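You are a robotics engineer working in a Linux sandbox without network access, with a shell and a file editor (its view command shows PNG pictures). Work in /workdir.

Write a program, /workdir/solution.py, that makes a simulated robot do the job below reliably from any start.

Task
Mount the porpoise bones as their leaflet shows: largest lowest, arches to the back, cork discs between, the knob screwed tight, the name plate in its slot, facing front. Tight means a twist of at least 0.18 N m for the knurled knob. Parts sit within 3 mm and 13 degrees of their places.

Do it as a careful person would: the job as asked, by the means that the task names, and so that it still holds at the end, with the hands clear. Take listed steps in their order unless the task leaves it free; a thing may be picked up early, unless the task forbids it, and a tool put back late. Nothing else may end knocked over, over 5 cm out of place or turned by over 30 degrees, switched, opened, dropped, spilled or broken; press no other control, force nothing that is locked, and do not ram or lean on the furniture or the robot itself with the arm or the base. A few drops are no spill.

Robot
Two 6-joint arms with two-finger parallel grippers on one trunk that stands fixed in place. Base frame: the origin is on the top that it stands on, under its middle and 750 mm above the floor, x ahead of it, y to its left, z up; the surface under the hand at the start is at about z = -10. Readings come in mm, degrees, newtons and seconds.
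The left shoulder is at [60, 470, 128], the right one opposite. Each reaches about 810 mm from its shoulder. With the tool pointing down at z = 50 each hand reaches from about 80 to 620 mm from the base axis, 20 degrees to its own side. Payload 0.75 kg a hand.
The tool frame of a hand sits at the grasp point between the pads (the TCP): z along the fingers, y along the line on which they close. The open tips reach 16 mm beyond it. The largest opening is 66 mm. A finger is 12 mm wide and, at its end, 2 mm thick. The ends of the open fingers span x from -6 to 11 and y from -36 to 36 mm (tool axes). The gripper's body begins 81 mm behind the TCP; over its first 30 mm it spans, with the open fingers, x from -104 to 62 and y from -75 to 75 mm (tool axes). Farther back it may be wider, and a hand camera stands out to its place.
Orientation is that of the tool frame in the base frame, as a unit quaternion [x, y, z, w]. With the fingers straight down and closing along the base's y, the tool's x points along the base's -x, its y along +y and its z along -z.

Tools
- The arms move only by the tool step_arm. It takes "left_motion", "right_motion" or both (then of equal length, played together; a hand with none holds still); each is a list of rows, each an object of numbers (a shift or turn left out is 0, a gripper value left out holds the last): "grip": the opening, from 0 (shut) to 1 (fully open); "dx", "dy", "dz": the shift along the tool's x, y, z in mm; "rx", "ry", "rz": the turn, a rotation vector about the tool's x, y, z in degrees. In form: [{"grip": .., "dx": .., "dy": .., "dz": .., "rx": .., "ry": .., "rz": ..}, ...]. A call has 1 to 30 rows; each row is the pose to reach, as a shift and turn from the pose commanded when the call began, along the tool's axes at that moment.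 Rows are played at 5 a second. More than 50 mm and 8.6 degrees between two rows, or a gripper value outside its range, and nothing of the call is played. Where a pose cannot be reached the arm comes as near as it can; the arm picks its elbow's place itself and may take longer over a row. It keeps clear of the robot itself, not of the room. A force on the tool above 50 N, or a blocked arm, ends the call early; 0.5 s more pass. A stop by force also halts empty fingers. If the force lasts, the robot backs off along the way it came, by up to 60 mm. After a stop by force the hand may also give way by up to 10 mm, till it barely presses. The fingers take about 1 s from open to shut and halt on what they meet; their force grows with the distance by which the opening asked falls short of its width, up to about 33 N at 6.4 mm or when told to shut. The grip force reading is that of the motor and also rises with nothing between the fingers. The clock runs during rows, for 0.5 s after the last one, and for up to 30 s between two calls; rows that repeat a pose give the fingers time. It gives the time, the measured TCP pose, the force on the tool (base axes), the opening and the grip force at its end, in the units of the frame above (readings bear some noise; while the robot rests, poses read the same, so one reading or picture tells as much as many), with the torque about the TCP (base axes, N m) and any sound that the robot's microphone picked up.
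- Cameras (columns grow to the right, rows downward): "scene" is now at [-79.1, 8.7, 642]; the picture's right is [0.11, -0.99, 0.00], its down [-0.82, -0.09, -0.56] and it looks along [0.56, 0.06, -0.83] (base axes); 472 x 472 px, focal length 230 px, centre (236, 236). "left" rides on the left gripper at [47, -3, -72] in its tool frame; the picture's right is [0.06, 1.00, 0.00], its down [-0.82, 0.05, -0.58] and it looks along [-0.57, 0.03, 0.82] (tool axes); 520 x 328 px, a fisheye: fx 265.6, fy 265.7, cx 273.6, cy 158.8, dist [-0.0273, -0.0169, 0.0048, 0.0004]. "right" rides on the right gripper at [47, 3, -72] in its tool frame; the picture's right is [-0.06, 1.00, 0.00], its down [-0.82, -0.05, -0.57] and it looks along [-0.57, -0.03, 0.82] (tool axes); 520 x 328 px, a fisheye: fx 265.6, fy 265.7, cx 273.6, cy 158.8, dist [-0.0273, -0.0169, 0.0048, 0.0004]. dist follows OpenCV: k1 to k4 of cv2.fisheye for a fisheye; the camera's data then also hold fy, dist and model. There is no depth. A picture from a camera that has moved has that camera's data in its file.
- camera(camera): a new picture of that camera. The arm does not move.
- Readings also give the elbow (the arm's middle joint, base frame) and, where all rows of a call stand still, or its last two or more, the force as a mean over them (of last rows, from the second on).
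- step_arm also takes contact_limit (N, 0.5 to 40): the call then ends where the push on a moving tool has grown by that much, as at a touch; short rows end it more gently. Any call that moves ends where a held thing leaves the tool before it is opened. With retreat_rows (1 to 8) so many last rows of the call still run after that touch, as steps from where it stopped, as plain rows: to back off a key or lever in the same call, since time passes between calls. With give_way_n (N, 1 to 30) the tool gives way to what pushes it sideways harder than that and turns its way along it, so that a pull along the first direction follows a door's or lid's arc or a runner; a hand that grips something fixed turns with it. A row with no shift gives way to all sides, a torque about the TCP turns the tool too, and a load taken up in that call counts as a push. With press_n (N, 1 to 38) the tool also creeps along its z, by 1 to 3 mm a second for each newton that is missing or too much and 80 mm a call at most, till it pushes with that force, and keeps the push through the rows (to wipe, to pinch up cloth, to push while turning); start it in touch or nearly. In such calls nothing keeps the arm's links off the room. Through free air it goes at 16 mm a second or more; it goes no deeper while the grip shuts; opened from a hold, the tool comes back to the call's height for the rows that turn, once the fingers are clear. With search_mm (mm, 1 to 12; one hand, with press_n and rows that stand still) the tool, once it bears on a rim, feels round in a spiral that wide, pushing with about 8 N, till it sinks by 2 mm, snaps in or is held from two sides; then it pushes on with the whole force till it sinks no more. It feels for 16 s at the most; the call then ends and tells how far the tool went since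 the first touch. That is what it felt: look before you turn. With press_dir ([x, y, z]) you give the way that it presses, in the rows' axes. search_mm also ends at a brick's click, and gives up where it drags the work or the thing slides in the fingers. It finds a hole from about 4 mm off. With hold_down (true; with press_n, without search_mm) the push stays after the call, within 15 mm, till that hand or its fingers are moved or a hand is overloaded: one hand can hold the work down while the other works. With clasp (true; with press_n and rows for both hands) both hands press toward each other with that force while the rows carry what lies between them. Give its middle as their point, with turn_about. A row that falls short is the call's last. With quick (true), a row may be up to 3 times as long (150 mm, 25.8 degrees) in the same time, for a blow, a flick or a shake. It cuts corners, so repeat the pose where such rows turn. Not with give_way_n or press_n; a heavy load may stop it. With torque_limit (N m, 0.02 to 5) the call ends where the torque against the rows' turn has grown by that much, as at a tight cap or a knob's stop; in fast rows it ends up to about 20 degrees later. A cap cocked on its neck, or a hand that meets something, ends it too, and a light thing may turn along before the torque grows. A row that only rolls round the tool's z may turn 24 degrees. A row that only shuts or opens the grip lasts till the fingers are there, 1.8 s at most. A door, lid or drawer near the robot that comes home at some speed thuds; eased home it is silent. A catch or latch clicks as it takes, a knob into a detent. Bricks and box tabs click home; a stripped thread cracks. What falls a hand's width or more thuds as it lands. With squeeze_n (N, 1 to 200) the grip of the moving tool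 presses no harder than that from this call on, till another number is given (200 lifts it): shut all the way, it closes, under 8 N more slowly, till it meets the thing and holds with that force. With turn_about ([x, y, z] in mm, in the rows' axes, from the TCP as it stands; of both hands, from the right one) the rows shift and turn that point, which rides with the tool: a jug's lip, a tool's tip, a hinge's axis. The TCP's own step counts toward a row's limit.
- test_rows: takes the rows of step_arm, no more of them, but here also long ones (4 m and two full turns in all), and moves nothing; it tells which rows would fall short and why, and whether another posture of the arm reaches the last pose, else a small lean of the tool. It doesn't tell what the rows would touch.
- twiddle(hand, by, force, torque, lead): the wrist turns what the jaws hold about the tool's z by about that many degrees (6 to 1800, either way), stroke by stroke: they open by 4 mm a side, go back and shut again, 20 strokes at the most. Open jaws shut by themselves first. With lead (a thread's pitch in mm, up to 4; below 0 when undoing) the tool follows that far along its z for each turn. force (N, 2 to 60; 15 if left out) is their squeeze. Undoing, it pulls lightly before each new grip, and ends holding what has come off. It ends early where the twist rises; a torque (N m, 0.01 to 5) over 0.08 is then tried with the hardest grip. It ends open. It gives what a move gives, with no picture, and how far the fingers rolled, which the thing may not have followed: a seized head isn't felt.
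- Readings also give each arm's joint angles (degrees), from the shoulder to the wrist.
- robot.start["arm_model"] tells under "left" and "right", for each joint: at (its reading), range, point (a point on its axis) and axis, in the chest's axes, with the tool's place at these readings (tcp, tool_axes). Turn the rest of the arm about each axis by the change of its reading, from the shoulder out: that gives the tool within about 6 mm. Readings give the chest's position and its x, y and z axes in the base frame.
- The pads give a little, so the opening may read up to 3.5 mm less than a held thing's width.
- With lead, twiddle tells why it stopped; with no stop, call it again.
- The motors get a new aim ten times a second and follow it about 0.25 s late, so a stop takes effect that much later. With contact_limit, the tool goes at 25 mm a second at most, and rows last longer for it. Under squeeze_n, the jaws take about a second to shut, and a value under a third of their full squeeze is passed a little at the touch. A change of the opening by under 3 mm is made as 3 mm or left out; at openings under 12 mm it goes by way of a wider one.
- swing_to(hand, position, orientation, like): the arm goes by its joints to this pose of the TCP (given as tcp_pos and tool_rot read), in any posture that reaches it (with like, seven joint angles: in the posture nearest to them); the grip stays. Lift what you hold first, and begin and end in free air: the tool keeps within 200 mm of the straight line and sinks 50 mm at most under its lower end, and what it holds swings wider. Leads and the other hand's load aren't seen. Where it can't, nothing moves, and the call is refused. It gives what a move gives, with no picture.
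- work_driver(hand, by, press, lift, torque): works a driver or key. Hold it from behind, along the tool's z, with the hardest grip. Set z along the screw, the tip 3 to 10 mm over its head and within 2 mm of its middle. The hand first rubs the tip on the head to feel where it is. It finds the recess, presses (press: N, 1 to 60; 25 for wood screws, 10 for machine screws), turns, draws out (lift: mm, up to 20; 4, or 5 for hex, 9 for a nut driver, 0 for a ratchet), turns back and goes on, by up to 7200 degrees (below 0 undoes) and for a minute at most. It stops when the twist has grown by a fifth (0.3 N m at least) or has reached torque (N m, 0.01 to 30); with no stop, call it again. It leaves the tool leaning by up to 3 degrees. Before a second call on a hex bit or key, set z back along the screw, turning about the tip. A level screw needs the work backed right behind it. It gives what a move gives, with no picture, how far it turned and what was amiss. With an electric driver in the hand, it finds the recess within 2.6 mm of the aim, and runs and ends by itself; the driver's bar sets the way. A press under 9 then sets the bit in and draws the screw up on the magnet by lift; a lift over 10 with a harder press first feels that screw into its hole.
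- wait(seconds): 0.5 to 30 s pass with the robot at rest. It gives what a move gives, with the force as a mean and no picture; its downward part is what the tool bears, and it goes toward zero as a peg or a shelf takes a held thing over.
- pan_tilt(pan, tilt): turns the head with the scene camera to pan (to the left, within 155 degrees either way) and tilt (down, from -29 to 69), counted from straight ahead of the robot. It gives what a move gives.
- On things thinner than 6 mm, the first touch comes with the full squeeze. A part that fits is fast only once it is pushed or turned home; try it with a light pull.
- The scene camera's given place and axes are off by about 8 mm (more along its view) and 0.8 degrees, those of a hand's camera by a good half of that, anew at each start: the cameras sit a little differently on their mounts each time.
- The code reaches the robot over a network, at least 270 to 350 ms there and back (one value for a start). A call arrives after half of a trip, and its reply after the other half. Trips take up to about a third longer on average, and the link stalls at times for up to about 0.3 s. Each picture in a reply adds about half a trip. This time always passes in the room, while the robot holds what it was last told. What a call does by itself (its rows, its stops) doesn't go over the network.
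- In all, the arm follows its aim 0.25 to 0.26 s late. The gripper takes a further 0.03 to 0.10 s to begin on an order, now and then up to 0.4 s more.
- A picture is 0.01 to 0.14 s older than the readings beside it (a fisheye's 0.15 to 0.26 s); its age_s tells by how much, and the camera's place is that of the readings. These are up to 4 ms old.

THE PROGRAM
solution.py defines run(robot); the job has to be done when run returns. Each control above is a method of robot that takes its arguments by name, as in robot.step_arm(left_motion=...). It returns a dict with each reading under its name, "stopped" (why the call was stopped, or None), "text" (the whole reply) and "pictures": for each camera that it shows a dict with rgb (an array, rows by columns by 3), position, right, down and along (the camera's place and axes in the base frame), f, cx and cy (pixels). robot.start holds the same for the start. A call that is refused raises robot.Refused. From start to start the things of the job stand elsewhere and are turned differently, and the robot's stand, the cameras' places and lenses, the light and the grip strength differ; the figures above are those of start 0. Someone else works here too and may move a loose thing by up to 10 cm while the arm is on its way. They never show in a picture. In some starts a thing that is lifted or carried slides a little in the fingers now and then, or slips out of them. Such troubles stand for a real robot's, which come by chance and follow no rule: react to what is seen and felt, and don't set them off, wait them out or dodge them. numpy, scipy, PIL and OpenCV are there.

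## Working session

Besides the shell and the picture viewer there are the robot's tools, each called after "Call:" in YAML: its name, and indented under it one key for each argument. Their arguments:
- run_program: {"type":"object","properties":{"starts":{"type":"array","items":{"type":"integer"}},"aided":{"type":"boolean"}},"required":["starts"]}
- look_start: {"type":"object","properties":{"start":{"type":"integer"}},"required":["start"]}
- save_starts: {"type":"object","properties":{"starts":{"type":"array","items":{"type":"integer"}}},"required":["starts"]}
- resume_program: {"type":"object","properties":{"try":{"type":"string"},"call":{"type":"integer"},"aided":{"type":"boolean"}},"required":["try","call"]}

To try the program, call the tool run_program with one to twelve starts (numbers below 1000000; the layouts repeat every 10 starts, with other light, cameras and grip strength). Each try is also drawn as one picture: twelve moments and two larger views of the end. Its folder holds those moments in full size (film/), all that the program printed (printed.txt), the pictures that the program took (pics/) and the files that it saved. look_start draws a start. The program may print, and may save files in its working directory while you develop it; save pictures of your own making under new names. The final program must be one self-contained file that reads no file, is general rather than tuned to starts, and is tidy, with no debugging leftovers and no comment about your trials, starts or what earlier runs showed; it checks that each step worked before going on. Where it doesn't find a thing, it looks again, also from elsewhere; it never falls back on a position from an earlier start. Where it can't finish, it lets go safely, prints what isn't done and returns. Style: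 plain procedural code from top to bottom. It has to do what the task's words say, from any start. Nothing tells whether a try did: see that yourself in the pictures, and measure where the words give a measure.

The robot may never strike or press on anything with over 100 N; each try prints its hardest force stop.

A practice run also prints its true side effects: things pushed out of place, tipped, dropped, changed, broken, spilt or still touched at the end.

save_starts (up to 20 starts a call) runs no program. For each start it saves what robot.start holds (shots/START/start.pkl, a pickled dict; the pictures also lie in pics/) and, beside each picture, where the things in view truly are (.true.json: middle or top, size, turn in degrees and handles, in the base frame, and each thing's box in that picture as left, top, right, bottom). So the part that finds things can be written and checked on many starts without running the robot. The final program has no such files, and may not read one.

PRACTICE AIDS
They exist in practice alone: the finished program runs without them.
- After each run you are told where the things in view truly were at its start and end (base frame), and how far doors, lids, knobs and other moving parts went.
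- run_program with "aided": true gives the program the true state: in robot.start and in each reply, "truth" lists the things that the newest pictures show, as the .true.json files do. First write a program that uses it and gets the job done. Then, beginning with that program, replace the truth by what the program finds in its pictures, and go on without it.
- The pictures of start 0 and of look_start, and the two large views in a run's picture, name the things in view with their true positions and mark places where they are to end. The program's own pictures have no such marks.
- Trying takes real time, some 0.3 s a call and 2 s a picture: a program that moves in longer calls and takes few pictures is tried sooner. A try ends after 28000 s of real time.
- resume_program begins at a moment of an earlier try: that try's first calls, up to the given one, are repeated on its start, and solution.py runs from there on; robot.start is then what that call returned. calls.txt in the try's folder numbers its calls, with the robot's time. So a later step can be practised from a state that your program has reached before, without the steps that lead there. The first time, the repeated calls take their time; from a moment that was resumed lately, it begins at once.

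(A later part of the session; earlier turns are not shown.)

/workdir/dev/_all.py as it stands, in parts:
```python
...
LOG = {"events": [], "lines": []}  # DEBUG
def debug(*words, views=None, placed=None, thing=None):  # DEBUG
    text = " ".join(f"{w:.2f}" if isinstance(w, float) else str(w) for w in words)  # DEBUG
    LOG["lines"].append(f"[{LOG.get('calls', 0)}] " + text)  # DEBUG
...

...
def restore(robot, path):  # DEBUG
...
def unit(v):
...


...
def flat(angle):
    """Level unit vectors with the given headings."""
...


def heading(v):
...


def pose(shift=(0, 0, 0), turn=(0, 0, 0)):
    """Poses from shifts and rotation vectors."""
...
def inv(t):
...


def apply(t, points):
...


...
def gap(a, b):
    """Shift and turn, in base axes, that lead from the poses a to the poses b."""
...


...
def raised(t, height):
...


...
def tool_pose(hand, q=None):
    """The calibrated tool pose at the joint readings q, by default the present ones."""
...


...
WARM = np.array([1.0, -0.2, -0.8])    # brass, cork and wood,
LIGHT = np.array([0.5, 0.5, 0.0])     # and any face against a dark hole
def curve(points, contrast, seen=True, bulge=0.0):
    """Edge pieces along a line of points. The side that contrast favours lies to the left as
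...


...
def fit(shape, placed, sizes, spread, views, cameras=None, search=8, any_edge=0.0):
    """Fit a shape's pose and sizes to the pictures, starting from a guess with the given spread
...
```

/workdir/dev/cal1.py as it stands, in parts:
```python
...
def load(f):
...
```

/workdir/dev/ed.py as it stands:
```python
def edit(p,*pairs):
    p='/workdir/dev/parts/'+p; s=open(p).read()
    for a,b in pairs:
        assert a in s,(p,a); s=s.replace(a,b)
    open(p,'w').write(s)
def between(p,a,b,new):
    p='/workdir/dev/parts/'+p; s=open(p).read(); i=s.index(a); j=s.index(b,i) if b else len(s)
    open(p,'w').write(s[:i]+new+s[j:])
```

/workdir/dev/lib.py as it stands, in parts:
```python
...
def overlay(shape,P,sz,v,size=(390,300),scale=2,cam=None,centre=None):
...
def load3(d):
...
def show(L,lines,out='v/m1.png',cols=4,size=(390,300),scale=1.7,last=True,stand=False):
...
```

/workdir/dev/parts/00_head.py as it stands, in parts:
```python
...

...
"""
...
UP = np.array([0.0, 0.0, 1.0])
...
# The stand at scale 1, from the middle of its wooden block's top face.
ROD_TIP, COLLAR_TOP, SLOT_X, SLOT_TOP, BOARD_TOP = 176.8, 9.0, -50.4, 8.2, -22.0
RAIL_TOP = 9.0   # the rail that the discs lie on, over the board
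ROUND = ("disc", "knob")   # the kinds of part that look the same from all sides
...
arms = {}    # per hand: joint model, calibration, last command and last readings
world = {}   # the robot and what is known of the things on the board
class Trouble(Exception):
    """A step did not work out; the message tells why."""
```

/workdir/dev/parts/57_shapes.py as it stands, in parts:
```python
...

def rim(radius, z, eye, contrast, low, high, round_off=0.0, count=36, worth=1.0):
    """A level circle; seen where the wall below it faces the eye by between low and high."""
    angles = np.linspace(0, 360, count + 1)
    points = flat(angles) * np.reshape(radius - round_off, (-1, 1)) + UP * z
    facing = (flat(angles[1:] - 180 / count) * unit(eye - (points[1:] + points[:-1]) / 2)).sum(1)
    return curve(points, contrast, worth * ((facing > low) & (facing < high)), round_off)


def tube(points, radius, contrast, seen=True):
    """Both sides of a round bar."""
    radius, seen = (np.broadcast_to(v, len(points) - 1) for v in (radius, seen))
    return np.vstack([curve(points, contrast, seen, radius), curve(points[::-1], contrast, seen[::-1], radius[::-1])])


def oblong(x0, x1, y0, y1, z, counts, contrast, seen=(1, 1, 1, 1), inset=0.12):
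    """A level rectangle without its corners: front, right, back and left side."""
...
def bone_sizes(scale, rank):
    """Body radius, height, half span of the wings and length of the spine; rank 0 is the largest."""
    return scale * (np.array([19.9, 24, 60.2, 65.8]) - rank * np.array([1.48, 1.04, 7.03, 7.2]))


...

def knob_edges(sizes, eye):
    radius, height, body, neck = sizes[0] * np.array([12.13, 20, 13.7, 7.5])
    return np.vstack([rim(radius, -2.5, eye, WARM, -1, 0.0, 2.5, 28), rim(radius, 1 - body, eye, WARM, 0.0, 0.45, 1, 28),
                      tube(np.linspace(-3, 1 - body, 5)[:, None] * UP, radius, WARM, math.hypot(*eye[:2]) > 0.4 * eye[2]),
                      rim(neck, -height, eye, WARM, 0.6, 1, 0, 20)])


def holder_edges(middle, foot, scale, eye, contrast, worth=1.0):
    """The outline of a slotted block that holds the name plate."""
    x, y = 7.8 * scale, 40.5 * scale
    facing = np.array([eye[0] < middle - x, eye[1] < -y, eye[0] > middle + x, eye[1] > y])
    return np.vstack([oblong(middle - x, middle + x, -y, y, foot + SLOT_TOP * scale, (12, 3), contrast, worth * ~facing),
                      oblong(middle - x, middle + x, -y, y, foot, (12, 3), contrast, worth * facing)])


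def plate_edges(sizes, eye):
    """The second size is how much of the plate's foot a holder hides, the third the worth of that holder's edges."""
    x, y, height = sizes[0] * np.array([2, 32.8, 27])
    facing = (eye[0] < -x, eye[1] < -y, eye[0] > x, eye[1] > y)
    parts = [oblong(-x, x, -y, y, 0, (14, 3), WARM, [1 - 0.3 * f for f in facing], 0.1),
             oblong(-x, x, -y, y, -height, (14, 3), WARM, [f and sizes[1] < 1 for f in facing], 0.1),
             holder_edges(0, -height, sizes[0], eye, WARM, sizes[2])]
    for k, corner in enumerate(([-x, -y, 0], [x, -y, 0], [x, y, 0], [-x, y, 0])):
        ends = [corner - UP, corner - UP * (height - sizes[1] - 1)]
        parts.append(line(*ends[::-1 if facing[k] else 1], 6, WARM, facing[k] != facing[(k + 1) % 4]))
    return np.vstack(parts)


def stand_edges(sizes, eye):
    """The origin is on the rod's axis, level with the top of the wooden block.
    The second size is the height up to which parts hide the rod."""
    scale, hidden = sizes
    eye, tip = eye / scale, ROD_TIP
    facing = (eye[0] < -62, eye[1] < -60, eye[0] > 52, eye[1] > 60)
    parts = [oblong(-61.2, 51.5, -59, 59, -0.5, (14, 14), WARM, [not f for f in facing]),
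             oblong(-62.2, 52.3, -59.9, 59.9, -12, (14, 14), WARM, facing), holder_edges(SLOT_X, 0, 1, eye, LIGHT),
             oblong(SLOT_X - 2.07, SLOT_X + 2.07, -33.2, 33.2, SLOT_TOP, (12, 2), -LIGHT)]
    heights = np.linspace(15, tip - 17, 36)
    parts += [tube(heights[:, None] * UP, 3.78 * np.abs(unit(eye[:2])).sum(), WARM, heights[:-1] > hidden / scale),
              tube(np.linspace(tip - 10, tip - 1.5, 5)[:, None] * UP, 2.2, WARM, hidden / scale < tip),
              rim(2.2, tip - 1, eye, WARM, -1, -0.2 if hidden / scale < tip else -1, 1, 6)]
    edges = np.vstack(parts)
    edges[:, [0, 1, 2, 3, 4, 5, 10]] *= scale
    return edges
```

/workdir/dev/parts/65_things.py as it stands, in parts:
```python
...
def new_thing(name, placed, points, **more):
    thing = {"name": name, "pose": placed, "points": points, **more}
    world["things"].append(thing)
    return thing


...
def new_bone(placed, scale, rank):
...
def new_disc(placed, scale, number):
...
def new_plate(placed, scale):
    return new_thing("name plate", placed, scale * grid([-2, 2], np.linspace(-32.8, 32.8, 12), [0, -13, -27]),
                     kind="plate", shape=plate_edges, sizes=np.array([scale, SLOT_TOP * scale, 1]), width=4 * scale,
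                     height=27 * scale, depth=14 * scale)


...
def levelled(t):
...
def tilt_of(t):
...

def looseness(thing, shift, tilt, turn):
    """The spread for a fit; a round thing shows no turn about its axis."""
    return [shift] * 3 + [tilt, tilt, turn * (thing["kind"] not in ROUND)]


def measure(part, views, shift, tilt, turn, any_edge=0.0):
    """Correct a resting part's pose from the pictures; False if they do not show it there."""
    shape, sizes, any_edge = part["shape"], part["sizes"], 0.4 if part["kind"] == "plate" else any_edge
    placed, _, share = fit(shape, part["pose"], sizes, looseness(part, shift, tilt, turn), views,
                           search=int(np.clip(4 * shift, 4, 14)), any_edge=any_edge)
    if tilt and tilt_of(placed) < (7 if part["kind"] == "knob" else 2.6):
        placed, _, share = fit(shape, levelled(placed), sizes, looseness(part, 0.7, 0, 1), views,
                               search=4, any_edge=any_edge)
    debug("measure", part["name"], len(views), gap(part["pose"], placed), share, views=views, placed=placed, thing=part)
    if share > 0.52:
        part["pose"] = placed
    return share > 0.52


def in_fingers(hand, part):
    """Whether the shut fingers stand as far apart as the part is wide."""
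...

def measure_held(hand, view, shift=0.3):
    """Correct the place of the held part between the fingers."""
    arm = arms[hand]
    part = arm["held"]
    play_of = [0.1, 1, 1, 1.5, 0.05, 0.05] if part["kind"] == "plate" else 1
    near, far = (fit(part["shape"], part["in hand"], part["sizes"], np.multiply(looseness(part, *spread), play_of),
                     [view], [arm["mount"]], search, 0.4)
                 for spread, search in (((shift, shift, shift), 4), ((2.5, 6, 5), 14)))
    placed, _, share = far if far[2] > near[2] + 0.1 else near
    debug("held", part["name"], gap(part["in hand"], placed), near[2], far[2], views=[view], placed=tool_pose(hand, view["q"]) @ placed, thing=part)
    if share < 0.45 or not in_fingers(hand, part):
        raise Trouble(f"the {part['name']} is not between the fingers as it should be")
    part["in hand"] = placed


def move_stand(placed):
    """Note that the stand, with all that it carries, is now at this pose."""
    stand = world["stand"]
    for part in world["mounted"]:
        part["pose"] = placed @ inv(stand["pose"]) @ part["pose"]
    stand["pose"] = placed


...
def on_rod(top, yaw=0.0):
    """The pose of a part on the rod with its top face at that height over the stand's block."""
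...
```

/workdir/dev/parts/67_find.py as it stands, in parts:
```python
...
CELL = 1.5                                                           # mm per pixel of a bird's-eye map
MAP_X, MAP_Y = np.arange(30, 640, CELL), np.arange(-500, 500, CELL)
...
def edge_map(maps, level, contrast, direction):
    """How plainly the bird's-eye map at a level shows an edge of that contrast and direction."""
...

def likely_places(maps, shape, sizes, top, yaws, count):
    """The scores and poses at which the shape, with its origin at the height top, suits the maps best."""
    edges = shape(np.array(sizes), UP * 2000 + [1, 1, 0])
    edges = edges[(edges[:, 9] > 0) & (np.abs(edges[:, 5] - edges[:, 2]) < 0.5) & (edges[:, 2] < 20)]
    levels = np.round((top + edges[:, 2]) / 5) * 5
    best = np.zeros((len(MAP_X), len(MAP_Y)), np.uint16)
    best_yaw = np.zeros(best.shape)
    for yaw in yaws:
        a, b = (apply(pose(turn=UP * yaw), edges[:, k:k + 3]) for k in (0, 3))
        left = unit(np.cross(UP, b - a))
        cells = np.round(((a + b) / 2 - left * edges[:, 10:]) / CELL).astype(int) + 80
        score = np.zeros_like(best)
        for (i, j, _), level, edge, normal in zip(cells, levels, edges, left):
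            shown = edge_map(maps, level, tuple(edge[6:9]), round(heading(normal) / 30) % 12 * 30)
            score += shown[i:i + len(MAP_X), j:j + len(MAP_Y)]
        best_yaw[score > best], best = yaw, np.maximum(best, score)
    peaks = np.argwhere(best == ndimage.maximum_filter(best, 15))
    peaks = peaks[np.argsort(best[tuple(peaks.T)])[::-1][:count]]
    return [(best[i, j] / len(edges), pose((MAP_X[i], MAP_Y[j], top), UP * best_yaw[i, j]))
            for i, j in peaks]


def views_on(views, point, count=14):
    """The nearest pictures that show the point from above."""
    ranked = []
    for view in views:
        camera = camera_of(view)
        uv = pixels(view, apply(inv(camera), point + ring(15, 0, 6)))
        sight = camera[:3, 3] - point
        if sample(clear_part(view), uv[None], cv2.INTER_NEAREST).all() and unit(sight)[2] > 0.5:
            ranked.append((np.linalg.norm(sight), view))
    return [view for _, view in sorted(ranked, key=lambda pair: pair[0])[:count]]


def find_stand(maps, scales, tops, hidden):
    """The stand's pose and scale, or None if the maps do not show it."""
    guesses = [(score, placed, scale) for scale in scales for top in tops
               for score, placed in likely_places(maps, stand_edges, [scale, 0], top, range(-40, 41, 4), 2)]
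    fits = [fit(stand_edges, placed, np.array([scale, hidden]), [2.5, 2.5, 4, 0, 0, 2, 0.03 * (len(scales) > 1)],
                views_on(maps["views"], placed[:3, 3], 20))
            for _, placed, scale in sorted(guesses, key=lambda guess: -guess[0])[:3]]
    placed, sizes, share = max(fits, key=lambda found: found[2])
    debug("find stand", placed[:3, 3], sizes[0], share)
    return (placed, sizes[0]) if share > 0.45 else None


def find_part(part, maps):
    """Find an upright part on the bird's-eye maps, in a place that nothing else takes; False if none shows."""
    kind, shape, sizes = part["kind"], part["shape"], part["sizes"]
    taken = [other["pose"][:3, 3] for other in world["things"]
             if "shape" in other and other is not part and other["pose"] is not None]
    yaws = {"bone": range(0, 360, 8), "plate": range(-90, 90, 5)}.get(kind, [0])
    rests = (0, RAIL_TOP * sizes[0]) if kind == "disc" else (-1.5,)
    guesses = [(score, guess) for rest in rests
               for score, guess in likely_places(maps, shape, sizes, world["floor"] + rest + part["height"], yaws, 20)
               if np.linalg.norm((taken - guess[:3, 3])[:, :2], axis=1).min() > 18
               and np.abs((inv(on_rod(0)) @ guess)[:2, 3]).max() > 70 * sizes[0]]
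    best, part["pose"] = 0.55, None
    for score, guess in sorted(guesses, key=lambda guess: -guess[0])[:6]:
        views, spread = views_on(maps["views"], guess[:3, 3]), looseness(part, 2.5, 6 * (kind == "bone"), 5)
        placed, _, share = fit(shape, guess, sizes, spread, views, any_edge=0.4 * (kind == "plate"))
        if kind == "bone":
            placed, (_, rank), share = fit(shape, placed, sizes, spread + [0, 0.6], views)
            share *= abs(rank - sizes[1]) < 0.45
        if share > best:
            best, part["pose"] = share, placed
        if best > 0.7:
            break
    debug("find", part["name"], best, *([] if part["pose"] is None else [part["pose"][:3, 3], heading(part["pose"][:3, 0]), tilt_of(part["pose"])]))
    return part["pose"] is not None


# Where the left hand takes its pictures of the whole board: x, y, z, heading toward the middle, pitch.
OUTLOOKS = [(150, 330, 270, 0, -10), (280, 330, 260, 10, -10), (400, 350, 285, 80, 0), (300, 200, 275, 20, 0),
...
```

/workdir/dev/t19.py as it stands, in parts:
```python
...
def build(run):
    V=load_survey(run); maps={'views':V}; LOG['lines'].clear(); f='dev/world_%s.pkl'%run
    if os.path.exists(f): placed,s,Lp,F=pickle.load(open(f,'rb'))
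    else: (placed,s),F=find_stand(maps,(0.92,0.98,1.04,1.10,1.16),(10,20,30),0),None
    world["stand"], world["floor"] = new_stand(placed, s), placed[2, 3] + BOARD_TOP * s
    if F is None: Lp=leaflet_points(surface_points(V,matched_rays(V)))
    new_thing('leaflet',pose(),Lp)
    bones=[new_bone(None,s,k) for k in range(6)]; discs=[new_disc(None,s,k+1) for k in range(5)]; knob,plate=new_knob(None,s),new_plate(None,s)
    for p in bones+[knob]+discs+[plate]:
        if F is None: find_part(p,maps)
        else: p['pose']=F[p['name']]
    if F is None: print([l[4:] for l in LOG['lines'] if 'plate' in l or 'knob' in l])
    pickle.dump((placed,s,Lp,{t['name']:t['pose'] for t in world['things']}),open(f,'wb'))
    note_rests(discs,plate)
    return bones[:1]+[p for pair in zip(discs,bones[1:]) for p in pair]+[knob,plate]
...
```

```bash
cd /workdir && grep -n -B9 -A1 "stalled" runs/018_start31/log.txt | cut -c1-110 | head -70; grep -n "seat" runs/018_start31/log.txt | sed -n 6,8p; python - <<'EOF'
import pickle,numpy as np
np.set_printoptions(precision=1,suppress=True,linewidth=200)
N=['largest','second largest','third largest','third smallest','second smallest','smallest']
A=[]
for s in range(30,40):
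    L=pickle.load(open('runs/018_start%d/log.pkl'%s,'rb')); T={}
    for n,_,r in L['replies']:
        for t in r.get('truth',[]): T[t['name']]=t
    st=T['bone display stand']; sc=T['largest vertebra']['size'][0]/120.4; z0=st['foot_top_z'][0]
    mine=[l for l in L['lines'] if 'find stand' in l][0].split()[-2]
    row=np.array([T[k+' vertebra']['foot_top_z'][j] for k in N for j in (0,1)]+T['knurled knob']['foot_top_z']+[st['foot_top_z'][1]])
    A.append((row-z0)/sc-22); print(s,round(sc,3),mine,st['size'],A[-1])
print(np.mean(A,0))
h=9; o=[]
for k in range(6): o+=[h,h+24-1.04*k]; h=o[-1]+4.8
print(np.array(o))
EOF
```

```text
220-[431] before closing [ 0.   0.6 -0.2 -0.  -0.   0. ]
221-[433] held bone 6 [ 0.6  0.4  0.2 -0.2 -0.4  0.2] 0.91 0.88
222-[435] held bone 6 [ 0.   0.  -0.  -0.  -0.1  0. ] 0.83 0.78
223-[437] held bone 6 [ 0.1 -0.   0.1  0.   0.1 -0.1] 0.88 0.93
224-[437] stand [0.4 0.6 0.  0.  0.  0. ] 0.46
225-[440]   down 6 [-0.  -0.   2.1]
226-[441]   down 13 [ 0.   0.2 -1.8]
227-[442]   down 20 [ 0.3 -0.9 -6.6]
228-[443]   down 28 [ -1.    0.3 -13.2]
229:[444] stalled
230-[446] held bone 6 [-0.7  0.1  0.4 -3.2  9.8 -5. ] 0.48 0.94
231-[446] stand [0.2 0.2 0.  0.  0.  0. ] 1.00
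232-[448]   down 6 [0.3 0.7 1.3]
233-[449]   down 13 [-0.6 -0.1 -0. ]
234-[450]   down 20 [-0.7  0.2 -0.9]
235-[451]   down 28 [-0.5  1.2 -8.8]
236:[452] stalled
237-[454] held bone 6 [-0.3  0.1 -0.  -1.8  7.8 -3.5] 0.55 0.88
238-[454] stand [-0.3 -0.3 -0.   0.   0.   0. ] 0.95
239-[456]   down 6 [ 0.1 -0.1  1.3]
240-[457]   down 13 [-0.1  0.4 -0.5]
241-[458]   down 20 [-0.   0.4 -5.3]
242-[459]   down 28 [ 0.2  1.4 -9.1]
243:[460] stalled
244-[462] held bone 6 [-0.   0.2  1.3  0.7 13.8  1.2] 0.60 0.83
245-[462] stand [-0.1 -0.1 -0.   0.   0.   0. ] 0.93
246-[466]   down 6 [-0.1  0.6 -6.7]
247:[467] stalled
248-[469] held bone 6 [-0.1 -0.1 -0.3  0.1 -0.1 -0.1] 0.78 0.78
136:[304] seat [ 0.   0.  -0.5  0.   0.   0. ] 0.35
137:[304] seat [-0.3  0.4 77.3  0.   0.   0. ] 0.47
138:[304] seat [-0.3  0.4 77.5  0.   0.   0. ] 0.48
30 0.997 1.00 [126.0, 121.0, 199.0] [  9.1  33.2  38.2  61.3  66.3  88.4  93.4 114.5 119.5 139.5 144.6 163.6 163.6 184.7 177.7]
31 1.013 1.01 [128.0, 123.0, 202.0] [  9.6  34.3  38.2  61.9  66.8  89.5  94.5 115.2 120.1 140.8 145.8 164.5 164.5 185.2 178.3]
32 0.98 0.98 [124.0, 119.0, 196.0] [  9.6  34.1  39.2  62.7  66.8  89.2  94.3 115.7 119.8 141.3 145.3 164.7 164.7 185.1 178. ]
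33 0.963 0.97 [121.0, 117.0, 192.0] [  9.1  33.   38.2  61.   66.2  88.   93.2 114.  119.2 138.9 144.1 163.8 163.8 183.5 176.2]
34 1.055 1.06 [133.0, 128.0, 211.0] [  9.3  33.9  38.7  62.4  67.1  88.9  93.7 115.5 120.2 141.1 145.8 164.8 164.8 185.6 178. ]
35 1.038 1.04 [131.0, 126.0, 206.0] [  9.8  33.9  38.7  61.8  66.6  88.8  93.6 114.8 119.6 139.8 144.6 163.9 163.9 184.1 177.4]
36 1.08 1.08 [136.0, 131.0, 215.0] [  8.6  33.6  38.2  61.4  66.   89.1  93.8 115.1 119.7 140.1 144.7 164.2 164.2 184.5 177.1]
37 0.972 0.98 [123.0, 118.0, 194.0] [  8.9  33.6  37.7  61.4  66.5  89.1  93.3 114.9 120.  140.6 144.7 164.3 164.3 184.8 177.6]
38 1.105 1.11 [140.0, 134.0, 221.0] [  8.8  33.2  38.7  61.3  66.7  89.3  93.9 114.7 120.1 140.  145.5 164.5 164.5 185.3 178.1]
39 1.105 1.10 [139.0, 134.0, 219.0] [  8.8  33.2  37.7  61.3  65.8  87.5  93.  113.8 118.3 139.1 143.7 163.6 163.6 183.5 176.3]
[  9.2  33.6  38.3  61.6  66.5  88.8  93.6 114.8 119.7 140.1 144.9 164.2 164.2 184.6 177.5]
[  9.   33.   37.8  60.8  65.6  87.5  92.3 113.2 118.  137.8 142.6 161.4]
```

```bash
cd /workdir && python dev/show.py 018_start31 136,229,230 --all --scale 3 && cp v/m1.png v/m2.png && python dev/show.py 018_start30 444,434-437 --scale 1.5 && cp v/m1.png v/m3.png && python dev/show.py 018_start37 358,359 --all --scale 2 && python -c "
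import cv2,numpy as np
a=[cv2.imread('/workdir/v/m%d.png'%k)[:300] for k in (2,3,1)]; w=max(x.shape[1] for x in a)
cv2.imwrite('/workdir/v/m1.png',np.vstack([np.pad(x,((0,0),(0,w-x.shape[1]),(0,0))) for x in a]))"; for s in 30 31 32 34 35 36 38 39; do echo == $s; tail -16 runs/018_start$s/log.txt | grep -E "corner|held|\] plate|measure" | cut -c1-120| sed 's/stand(.*//' | tail -9; done
```

```text
== 30
[982] held name plate [-0.9  0.   1.4  0.   0.6  0. ] 0.32 0.47
[988]   corner [ 4.7  5.5 -0.4] plate(283,57,26 y-115 t14) 
[989]   corner [ 3.9  6.2 -1.8] plate(283,58,26 y-116 t14) 
[990]   corner [-1.1  7.5 -7.2] plate(282,59,21 y-116 t4) 
[991]   corner [ -0.9  -0.9 -10.2] plate(279,51,19 y-117 t5) 
[992]   corner [-0.5 -2.4 -7.1] plate(279,52,18 y-117 t2) 
[993] held name plate [-0.6  0.1 -0.1  0.  -1.7  0. ] 0.36 0.48
[1001] measure name plate 2 [ 0.4  1.5  0.7 -0.1 -0.   0.2] 0.73
[1001] plate [-0.2  0.8  0.7 -0.1 -0.   0.4] plate(279,53,18 y-117 t0) 
== 31
[659] held name plate [ 0.  0.  0.  0. -0.  0.] 0.71 0.72
[662]   corner [ 1.6  6.1 -1.8] plate(210,-49,30 y-96 t14) 
[663]   corner [ 0.4  5.6 -2.2] plate(209,-49,30 y-97 t14) 
[664]   corner [-0.1  8.3 -8.3] plate(212,-47,24 y-97 t8) 
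[665]   corner [-0.3 -0.3 -8.1] plate(211,-55,24 y-97 t8) 
[666]   corner [ 0.2 -1.  -7.3] plate(211,-54,24 y-97 t0) 
[667] held name plate [-0.  0. -0. -0.  0.  0.] 0.51 0.53
[675] measure name plate 2 [ 0.8 -0.7  0.3  0.1  0.2 -0.4] 0.70
[675] plate [ 0.3 -0.5  0.3  0.1  0.2 -0.7] plate(211,-53,24 y-97 t0) 
== 32
[797] held name plate [0.1 0.  0.  0.  0.1 0. ] 0.93 0.96
[801]   corner [ 2.1  5.5 -0.6] plate(349,-20,31 y-106 t14) 
[802]   corner [ 1.2  4.2 -0.7] plate(348,-21,30 y-106 t14) 
[803]   corner [-1.4  3.6 -6.9] plate(349,-22,24 y-106 t5) 
[804]   corner [-0.4  1.7 -7.6] plate(349,-24,23 y-106 t5) 
[805]   corner [-0.1  0.2 -6. ] plate(350,-23,23 y-106 t2) 
[806] held name plate [  2.3  -0.1  -0.   -0.1 -13.2   0. ] 0.39 0.51
[814] measure name plate 2 [ 0.2 -2.2  0.1  0.1  0.1 -0. ] 0.71
[814] plate [ 0.  -0.4  0.1  0.1  0.1 -0.3] plate(349,-24,23 y-106 t0) 
== 34
[671] held name plate [ 0.1 -0.  -0.   0.   0.   0. ] 0.81 0.71
[676]   corner [ 0.8  6.5 -5.2] plate(311,-40,29 y-115 t13) 
[677]   corner [ 0.8  7.3 -6. ] plate(311,-39,29 y-115 t14) 
[678]   corner [-0.4  6.9 -8.2] plate(314,-40,27 y-116 t6) 
[679]   corner [-0.8 -1.6 -9.4] plate(310,-48,26 y-116 t7) 
[680]   corner [-0.6 -3.  -9.2] plate(310,-47,26 y-116 t0) 
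[681] held name plate [-0.  0. -0.  0.  0.  0.] 0.55 0.62
[689] measure name plate 2 [ 1.2  0.1 -0.6 -0.3 -0.2 -0.1] 0.79
[689] plate [ 0.4 -0.4 -0.6 -0.3 -0.2  0.3] plate(311,-46,26 y-116 t0) 
== 35
[679] held name plate [ 1.   0.1  2.2 -0.   3.8 -0. ] 0.49 0.78
[682]   corner [ 4.1  5.6 -1.1] plate(220,-35,28 y-94 t14) 
[683]   corner [ 3.9  6.9 -2.8] plate(219,-34,28 y-94 t13) 
[684]   corner [-1.6  7.8 -7.4] plate(218,-33,26 y-95 t2) 
[685]   corner [ -1.    1.4 -12.1] plate(218,-40,21 y-94 t3) 
[686]   corner [-1.1 -1.1 -6.9] plate(218,-39,20 y-94 t4) 
[687] held name plate [-2.   0.  -0.9 -0.  -2.  -0. ] 0.34 0.60
[695] measure name plate 2 [ 0.2 -1.8  0.7  0.2  0.   1.1] 0.65
[695] plate [ 1.   0.4  0.7  0.2  0.  -0.1] plate(218,-40,21 y-94 t0) 
== 36
[593] held name plate [ 0.1  0.   0.1  0.  -0.2  0. ] 0.88 0.97
[598]   corner [ 3.4  5.6 -1. ] plate(272,-85,31 y-99 t14) 
[599]   corner [-0.1  6.1 -3.1] plate(269,-84,30 y-100 t13) 
[600]   corner [-0.8  7.  -7.5] plate(272,-83,25 y-101 t6) 
[601]   corner [-0.4  0.2 -9.4] plate(271,-90,23 y-101 t6) 
[602]   corner [-0.4 -0.9 -7.9] plate(271,-89,23 y-101 t1) 
[603] held name plate [-1.5  0.1  1.1  0.  -1.6 -0. ] 0.38 0.64
[611] measure name plate 2 [ 1.3 -1.1  0.3  0.5 -0.2  0.1] 0.67
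[611] plate [ 0.4 -1.5  0.3  0.5 -0.2  0.1] plate(271,-89,23 y-101 t0) 
== 38
[672] held name plate [-0.3  0.  -0.1 -0.   0.1  0. ] 0.92 0.95
[680]   corner [4.8 3.1 0.9] plate(292,-97,35 y-95 t14) 
[681]   corner [3.9 2.9 0.9] plate(291,-97,35 y-95 t14) 
[682]   corner [-1.3  2.4 -6.6] plate(289,-97,27 y-97 t7) 
[683]   corner [-0.1  0.2 -7.5] plate(290,-100,27 y-96 t7) 
[684]   corner [-0.6 -1.3 -6.6] plate(290,-99,27 y-96 t0) 
[685] held name plate [ 0. -0.  0. -0. -0. -0.] 0.58 0.62
[693] measure name plate 2 [ 0.7 -0.7  1.   0.2  0.1  0.4] 0.70
[693] plate [ 0.  -0.2  1.   0.2  0.1 -0.3] plate(290,-99,27 y-97 t0) 
== 39
[688] held name plate [-0.  0. -0.  0.  0.  0.] 0.65 0.59
[692]   corner [ 1.1  6.3 -2.9] plate(285,-49,27 y-84 t14) 
[693]   corner [ 0.6  7.8 -4.8] plate(285,-51,25 y-85 t14) 
[694]   corner [-0.5  9.4 -8.3] plate(288,-52,21 y-84 t8) 
[695]   corner [-0.3 -0.5 -8.7] plate(287,-42,21 y-84 t7) 
[696]   corner [-0.4 -1.7 -8.2] plate(286,-43,21 y-84 t1) 
[697] held name plate [ 0.1  0.   0.  -0.   0.1  0. ] 0.52 0.57
[705] measure name plate 2 [ 0.1 -0.3  1.  -0.   0.4  0. ] 0.80
[705] plate [-0.4 -0.3  1.  -0.   0.4 -0.1] plate(287,-43,21 y-84 t0) 
```

View /workdir/v/m1.png

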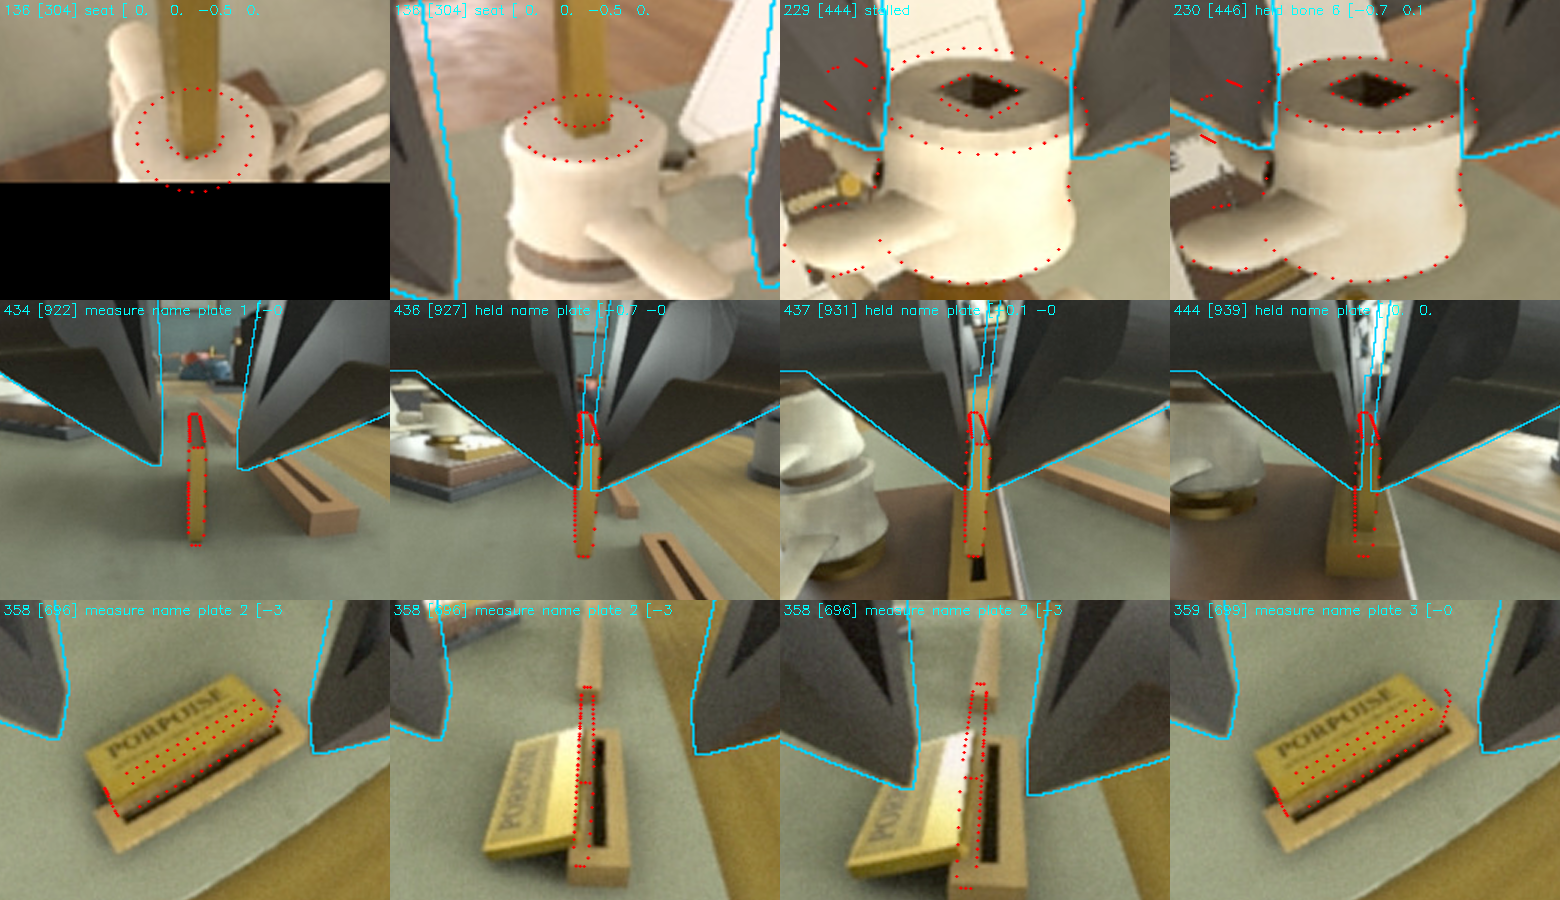

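```bash
cd /workdir && python - <<'EOF'
import sys; sys.path.insert(0,'dev')
from ed import *
edit('57_shapes.py',("[19.9, 24, 60.2, 65.8]) - rank * np.array([1.48, 1.04,","[19.9, 24.3, 60.2, 65.8]) - rank * np.array([1.48, 1.0,"))
edit('00_head.py',("176.8, 9.0,","177.0, 9.1,"))
EOF
cat > dev/t22.py <<'EOF'
from lib import *
R={}
for s in range(30,40):
    L=load3('runs/018_start%d'%s); seen=set(); k=0
    for e in L['events']:
        l=L['lines'][e['line']]
        if '] seat' not in l or l[:6] in seen or e['shape']=='knob_edges': continue
        seen.add(l[:6]); SP,ss=e['stand']; sc=ss[0]; world['stand']={'pose':SP,'sizes':ss}
        P=[new_bone(None,sc,j//2) if j%2==0 else new_disc(None,sc,1) for j in range(11)]; tops=COLLAR_TOP*sc+np.cumsum([p['height'] for p in P])
        for j,tag in ((k,'pos'),(k+1,'neg')):
            if j>10: continue
            for ae in (0,.4):
                p=P[j]; Q,_,sh=fit(p['shape'],on_rod(tops[j]),p['sizes'],[.5,.5,1.2,0,0,3*(j%2==0)],e['views'],search=5,any_edge=ae)
                R.setdefault((p['kind'],ae,tag),[]).append((sh,gap(on_rod(tops[j]),Q)[2]))
        k+=1
for key in sorted(R):
    a=np.array(R[key]); o=np.sort(a[:,0]); print(key,len(a),o[:4],np.median(o).round(2),o[-4:],'dz',a[:,1].min().round(1),a[:,1].max().round(1))
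EOF
python dev/t22.py
```

```text
('bone', 0, 'neg') 50 [0.01 0.03 0.03 0.03] 0.08 [0.23 0.24 0.25 0.27] dz -1.9 2.0
('bone', 0, 'pos') 60 [0.52 0.52 0.52 0.53] 0.63 [0.77 0.8  0.81 0.81] dz -1.2 1.0
('bone', 0.4, 'neg') 50 [0.1  0.12 0.12 0.13] 0.2 [0.43 0.45 0.47 0.52] dz -1.2 2.5
('bone', 0.4, 'pos') 60 [0.63 0.65 0.66 0.66] 0.74 [0.82 0.84 0.84 0.87] dz -1.3 0.9
('disc', 0, 'neg') 50 [0.11 0.11 0.12 0.13] 0.22 [0.36 0.36 0.39 0.46] dz -3.5 1.6
('disc', 0, 'pos') 50 [0.18 0.23 0.6  0.62] 0.75 [0.83 0.84 0.85 0.86] dz -2.1 0.9
('disc', 0.4, 'neg') 50 [0.18 0.18 0.19 0.19] 0.38 [0.5  0.57 0.57 0.59] dz -4.1 1.2
('disc', 0.4, 'pos') 50 [0.34 0.5  0.52 0.58] 0.79 [0.88 0.88 0.88 0.89] dz -2.2 0.8
```

```bash
cd /workdir && python - <<'EOF'
import sys; sys.path.insert(0,'dev')
from ed import *
# ---- shapes from any side
between('57_shapes.py','def rim(','def tube(','''def rim(radius, z, eye, contrast, low, high, round_off=0.0, count=36, worth=1.0):
    """A level circle; seen where the wall through it faces the eye by between low and high."""
    angles = np.linspace(0, 360, count + 1)
    points = flat(angles) * (radius - round_off) + UP * z
    facing = (flat(angles[1:] - 180 / count) * unit(eye - (points[1:] + points[:-1]) / 2)).sum(1)
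    edges = curve(points, contrast, worth * ((facing > low) & (facing < high)), round_off)
    edges[:, :6] = np.roll(edges[:, :6], 3 * (eye[2] < z), axis=1)
    return edges


def moved(edges, t):
    return np.hstack([apply(t, edges[:, :3]), apply(t, edges[:, 3:6]), edges[:, 6:]])


''')
between('57_shapes.py','def knob_edges(','def holder_edges(','''def knob_edges(sizes, eye):
    radius, height, body, neck = sizes[0] * np.array([12.13, 20, 13.7, 7.5])
    steep = unit(eye + UP * body / 2)[2]
    near, far, under = (0, 1), (-1, 0), steep < 0
    return np.vstack([rim(radius, -2.5, eye, WARM, *(near if under else far), 2.5, 28),
                      rim(radius, 1 - body, eye, WARM, *((-0.6, 0) if under else (0, 0.45)), 1, 28),
                      rim(neck, -height, eye, WARM, *((-1, -0.6) if under else (0.6, 1)), 0, 20),
                      rim(2.6 * sizes[0], -height, eye, -LIGHT, -1, 1, 0, 8, 2 * (steep < -0.5)),
                      tube(np.linspace(-3, 1 - body, 5)[:, None] * UP, radius, WARM, abs(steep) < 0.93),
                      tube(np.linspace(-2 - body, -height, 3)[:, None] * UP, neck, WARM, abs(steep) < 0.25)])


''')
between('57_shapes.py','def plate_edges(','def stand_edges(','''def plate_edges(sizes, eye):
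    """The second size is how much of the plate's foot a holder hides, the third the worth of that holder's edges."""
    half = sizes[0] * np.array([2, 32.8, 13.5])
    parts = []
    for face in pose(-half * UP, [(0, 0, 0), (180, 0, 0), (90, 0, 0), (-90, 0, 0), (0, 90, 0), (0, -90, 0)]):
        (x, y, z), (u, v, w) = np.abs(half @ face[:3, :3]), (eye - face[:3, 3]) @ face[:3, :3]
        seen = (w > z) * (1 - 0.7 * np.array([u < -x, v < -y, u > x, v > y]))
        parts.append(moved(oblong(-x, x, -y, y, z, (2 + int(y / 3), 2 + int(x / 3)), WARM, seen, 0.07), face))
    edges = np.vstack(parts)
    edges[:, 9] *= edges[:, [2, 5]].min(1) > sizes[1] - 2 * half[2] - 0.1
    return np.vstack([edges, holder_edges(0, -2 * half[2], sizes[0], eye, WARM, sizes[2])])


''')
# ---- things
edit('65_things.py',('''    thing = {"name": name, "pose": placed, "points": points, **more}''','''    thing = {"name": name, "pose": placed, "points": points, "up": UP, **more}'''),
('np.linspace(-32.8, 32.8, 12), [0, -13, -27])','np.linspace(-32.8, 32.8, 12), [0, -13.5, -27])'),
('''def looseness(''','''def is_upright(part):
    return tilt_of(part["pose"]) < 50


def at_rest(part, up):
    """The part's pose on the board, over the base's origin, with its direction up pointing upward."""
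    placed = pose(UP * (world["floor"] - (part["points"] @ up).min()))
    placed[:3, :3] = Rotation.align_vectors([UP], [up])[0].as_matrix()
    return placed


def looseness('''),
('''    if tilt and tilt_of(placed) < (7 if part["kind"] == "knob" else 2.6):''','''    if tilt and tilt_of(placed) < (7 if part["kind"] in ROUND else 2.6):'''))
between('65_things.py','def measure_held(','def move_stand(','''def measure_held(hand, view, shift=0.3):
    """Correct the place of the held part between the fingers."""
    arm = arms[hand]
    part, fits = arm["held"], []
    for spread, search in ((looseness(part, shift, shift, shift), 4), (looseness(part, 2.5, 6, 5), 14)):
        if part["kind"] == "plate":
            pinched = np.abs(part["in hand"][1, :3]).round()
            spread = np.maximum(0.3, np.append(1 - pinched, 1.5 * pinched) * spread)
        fits.append(fit(part["shape"], part["in hand"], part["sizes"], spread, [view], [arm["mount"]], search, 0.4))
    placed, _, share = fits[int(fits[1][2] > max(fits[0][2] + 0.1, 0.55))]
    debug("held", part["name"], gap(part["in hand"], placed), fits[0][2], fits[1][2], views=[view], placed=tool_pose(hand, view["q"]) @ placed, thing=part)
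    if share < (0.25 if part["kind"] == "plate" else 0.45) or not in_fingers(hand, part):
        raise Trouble(f"the {part['name']} is not between the fingers as it should be")
    part["in hand"] = placed


''')
# ---- finding in any attitude
between('67_find.py','def likely_places(','def views_on(','''def likely_places(maps, shape, sizes, rest, yaws, count):
    """The scores and poses at which the shape, shifted and turned on the level from the pose rest, suits the maps."""
    edges = moved(shape(np.array(sizes), apply(inv(rest), [1, 1, 2000])), rest)
    edges = edges[(edges[:, 9] > 0.3) & (np.abs(edges[:, 5] - edges[:, 2]) < 0.5 + 0.3 * np.linalg.norm(
        edges[:, 3:5] - edges[:, :2], axis=1)) & (edges[:, 2] < 100)]
    levels = np.round(edges[:, 2] / 5) * 5
    best = np.zeros((len(MAP_X), len(MAP_Y)), np.uint16)
    best_yaw = np.zeros(best.shape)
    for yaw in yaws:
        a, b = (apply(pose(turn=UP * yaw), edges[:, k:k + 3]) for k in (0, 3))
        left = unit(np.cross(UP, b - a))
        cells = np.round(((a + b) / 2 - left * edges[:, 10:]) / CELL).astype(int) + 80
        score = np.zeros_like(best)
        for (i, j, _), level, edge, normal in zip(cells, levels, edges, left):
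            shown = edge_map(maps, level, tuple(edge[6:9]), round(heading(normal) / 30) % 12 * 30)
            score += shown[i:i + len(MAP_X), j:j + len(MAP_Y)]
        best_yaw[score > best], best = yaw, np.maximum(best, score)
    peaks = np.argwhere(best == ndimage.maximum_filter(best, 15))
    peaks = peaks[np.argsort(best[tuple(peaks.T)])[::-1][:count]]
    return [(best[i, j] / len(edges), pose((MAP_X[i], MAP_Y[j], 0), UP * best_yaw[i, j]) @ rest) for i, j in peaks]


''')
edit('67_find.py',('[scale, 0], top, range','[scale, 0], pose(UP * top), range'))
between('67_find.py','def find_part(','# Where the left hand','''def ways_to_lie(part):
    """The poses in which the part can rest, each with the turns that look different."""
    upright, on_side = at_rest(part, UP), at_rest(part, np.array([1, 0, 0]))
    if part["kind"] == "bone":
        return [(raised(upright, -1.5), range(0, 360, 8))]
    if part["kind"] == "plate":
        return [(rest, range(-90, 90, 5)) for rest in (upright, raised(on_side, 2), at_rest(part, np.array([0, 1, 0])))]
    ways = [(raised(upright, height * part["sizes"][0]), [0]) for height in (0, RAIL_TOP, -BOARD_TOP)]
    return ways + [(on_side, range(0, 360, 15)), (at_rest(part, -UP), [0])] * (part["kind"] == "knob")


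def has_room(part, placed, others):
    """Whether the part can lie there without being in the stand's block or in the middle of one of the other parts."""
    middle = apply(placed, part["points"].mean(0))
    x, y, z = apply(inv(on_rod(0)), middle) / part["sizes"][0]
    in_stand = math.hypot(x, y) < 16 or (-66 < x < 56 and abs(y) < 64 and z < (SLOT_TOP if x < -42 and abs(y) < 40 else 0))
    return not in_stand and all(np.linalg.norm(apply(other["pose"], other["points"].mean(0)) - middle) > 16 for other in others)


def find_part(part, maps, last=()):
    """Find a part on the bird's-eye maps or at its last pose; False if it does not show."""
    kind, shape, sizes = part["kind"], part["shape"], part["sizes"]
    others = [other for other in world["things"] if "kind" in other and other is not part and other["pose"] is not None]
    guesses = [guess for rest, yaws in ways_to_lie(part) for guess in [
        guess for guess in likely_places(maps, shape, sizes, rest, yaws, 20) if has_room(part, guess[1], others)][:5]]
    best, part["pose"] = 0.66 if kind == "plate" else 0.55, None
    for placed in [*last, *(guess for _, guess in sorted(guesses, key=lambda guess: -guess[0]))]:
        views = views_on(maps["views"], placed[:3, 3])
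        for tilt, ranks in ((9, 0), (4, 0.6)):
            spread = looseness(part, 2.5, tilt, 5 if tilt_of(placed) < 50 else tilt) + [0, ranks] * (kind == "bone")
            placed, found, share = fit(shape, placed, sizes, spread, views, any_edge=0.4 * (kind == "plate"))
        LOG.setdefault("tried", []).append((part["name"], placed, share))  # DEBUG
        if share > best and abs(found[-1] - sizes[-1]) < 0.45 and has_room(part, placed, others):
            best, part["pose"] = share, levelled(placed) if tilt_of(placed) < 3 else placed
        if best > (0.7 if kind in ("bone", "disc") else 0.85):
            break
    debug("find", part["name"], best, *([] if part["pose"] is None else [part["pose"][:3, 3], heading(part["pose"][:3, 0]), tilt_of(part["pose"])]))
    return part["pose"] is not None


''')
EOF
cat > dev/t23.py <<'EOF'
from lib import *
def at(run,call):
    """state at a checkpoint, and the search views"""
    L=load3('runs/'+run); restore(None,'runs/%s/state%d.pkl'%(run,call))
    for _,V in L.get('searches',[]):
        for v in V:
            if v['rgb'].ndim==1: v['rgb']=cv2.imdecode(v['rgb'],1)
    return L
if __name__=='__main__':
    L=at(sys.argv[1],int(sys.argv[2])); name,V=L['searches'][int(sys.argv[3])]
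    p=[t for t in world['things'] if t['name']==name][0]
    if p['kind']=='plate': p['sizes'][1:]=0
    t0=time.time(); find_part(p,{'views':V}); print(LOG['lines'][-1],time.time()-t0)
    for n,P,sh in LOG['tried']: print(P[:3,3],P[2,:3],round(sh,2))
    P=p['pose'] if p['pose'] is not None else max(LOG['tried'],key=lambda t:t[2])[1]
    tiles([overlay(p['shape'],P,p['sizes'],v,(390,260),3) for v in views_on(V,P[:3,3])[:4]],4,'v/m1.png')
EOF
python dev/t23.py 018_start37 670 0; rm -f dev/world_*.pkl; sed -i "s/print(\[l\[4:\] for l in LOG\['lines'\] if 'plate' in l or 'knob' in l\])/print(' '.join(l.split(' [')[0].split()[-1]+'\/'+l.split()[-1][:-3] for l in LOG['lines'][1:]),LOG['lines'][-1][20:])/" dev/t19.py; time (timeout 560 python dev/t19.py 0 1 2 3 4 > /tmp/a.txt 2>&1 & timeout 560 python dev/t19.py 5 6 7 8 9 > /tmp/b.txt 2>&1; wait); cat /tmp/a.txt /tmp/b.txt
```

```text
[670] find name plate 0.76 [139.74 150.93  13.57] 0.19 81.20 7.12782883644104
[139.74 150.93  13.57] [ 0.99 -0.    0.15] 0.76
[218.49   7.76  32.29] [ 0.27  0.96 -0.06] 0.54
[142.68  39.67  32.44] [-0.25 -0.03  0.97] 0.49
[142.76 -12.14  33.21] [-0.28 -0.    0.96] 0.49
[142.94   3.44  33.3 ] [-0.28  0.    0.96] 0.49
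[202.16 -23.92  33.71] [0.3  0.95 0.03] 0.49
[141.04  19.14  24.2 ] [-0.07 -0.15  0.99] 0.4
[137.96 -56.7   25.5 ] [ 0.11 -0.13  0.99] 0.37
[353.45  91.88  34.48] [0.14 0.99 0.01] 0.26
[129.19 197.91  35.98] [ 0.18  0.98 -0.01] 0.22
[189.33  -3.8   32.54] [-0.13  0.99  0.  ] 0.19
[ 75.23 -71.62   8.09] [ 0.99 -0.    0.13] 0.32
[ 112.5  -108.45    9.44] [ 1.   -0.05  0.02] 0.16
[264.   388.     7.63] [1. 0. 0.] 0.0
[285.13 365.62   7.79] [ 1.    0.01 -0.  ] 0.0
0.95/0 0.97/0 0.91/0 0.94/0 0.91/0 0.92/0 0.97/8 0.73/0 0.74/0 0.72/0 0.77/0 0.75/0 0.88/0 0.88 [179.75 206.11  23.41] 2.73 0.00
017_start10 r3 l1 l2 l1 l2 r1 r2 r1 l1 r0 l1 l7[25, 90] r4 40 22 5.9 5
0.95/0 0.96/0 0.91/0 0.89/11 0.88/0 0.90/0 1.00/3 0.85/0 0.86/0 0.81/0 0.81/0 0.82/0 0.86/0 0.86 [136.41 138.46  30.41] -3.83 0.00
009_start1 r4 l0 r2 l0 l2 l1 r2 r1 l0 r1 l2 r0[0, 90] r6 40 22 6.4 5
0.95/0 0.92/0 0.93/0 0.96/0 0.93/0 0.91/0 0.96/6 0.76/0 0.80/0 0.79/0 0.76/0 0.76/0 0.93/0 0.93 [256.58 138.11  26.59] 1.89 0.00
017_start12 r2 l1 Rinf[311. 102.]>r0 l0 Rinf[311. 102.]>r0 r1 r2 l0 l1 l1 l2 r6[15, 70] r4 50 22 7.8 5
0.93/10 0.93/0 0.94/11 0.93/3 0.89/0 0.90/0 0.91/5 0.80/0 0.79/0 0.79/0 0.75/0 0.77/0 0.87/0 0.87 [155.89 119.22  24.71] 0.53 0.00
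017_start3 r3 l0 r1 l0 l2 l0 r2 l1 r3 l1 r1 r0[0, 90] r9 40 22 4.9 5
0.97/0 0.96/0 0.93/0 0.93/0 0.91/0 0.91/0 0.95/4 0.77/0 0.75/0 0.76/0 0.78/0 0.74/0 0.85/0 0.85 [222.49 139.75  30.64] -3.48 0.00
017_start14 r4 l1 l3 l1 r0 l0 r2 r1 r2 l1 r1 r1[5, 90] l3 40 22 7.8 4
0.92/0 0.93/0 0.95/14 0.94/0 0.87/0 0.82/0 0.92/4 0.74/0 0.78/0 0.77/0 0.78/3 0.77/0 0.80/0 0.80 [ 94.7  138.32  23.77] 6.98 0.00
017_start25 r5 l1 r1 l0 l4 r1 r2 l1 l1 r1 l7 r0[0, 90] Rinf[ 233. -212.]>r4 40 22 7.1 8
0.92/0 0.94/0 0.94/0 0.91/0 0.91/0 0.84/0 0.92/5 0.76/0 0.70/0 0.70/0 0.75/0 0.71/0 0.88/0 0.88 [181.13 100.41  28.11] -1.75 0.00
017_start6 r6 l2 l3 l1 r2 l1 r2 r1 r2 r1 r2 r0[0, 90] l3 40 22 8.3 4
0.94/0 0.94/0 0.92/8 0.92/0 0.87/0 0.88/0 0.88/3 0.83/0 0.84/0 0.86/0 0.81/0 0.83/0 0.82/0 0.82 [137.   151.15  29.62] -0.40 0.00
017_start7 r3 l0 l2 l0 l2 l1 r2 r1 r1 r1 l3 r0[0, 90] r8 40 22 5.3 5
0.96/0 0.97/0 0.95/0 0.95/0 0.92/0 0.90/0 0.94/6 0.83/0 0.80/0 0.80/0 0.79/0 0.84/0 0.89/0 0.89 [207.46 112.    33.41] -3.94 0.00
017_start18 r7 l2 r2 r2 r2 r1 r1 r1 r1 r1 Rinf[358. 112.]>r0 r0[0, 90] l3 40 22 9.3 5
0.96/0 0.94/0 0.91/0 0.93/0 0.93/0 0.92/0 0.97/0 0.76/0 0.75/0 0.77/0 0.77/0 0.77/0 0.88/0 0.88 [171.82 140.85  28.7 ] 6.23 0.00
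009_start29 r6 l2 l3 l0 r0 r1 r2 l0 r1 l1 l2 r1[10, 90] r2 40 22 8.9 4
real	4m24.323s
user	8m30.710s
sys	0m3.795s
```

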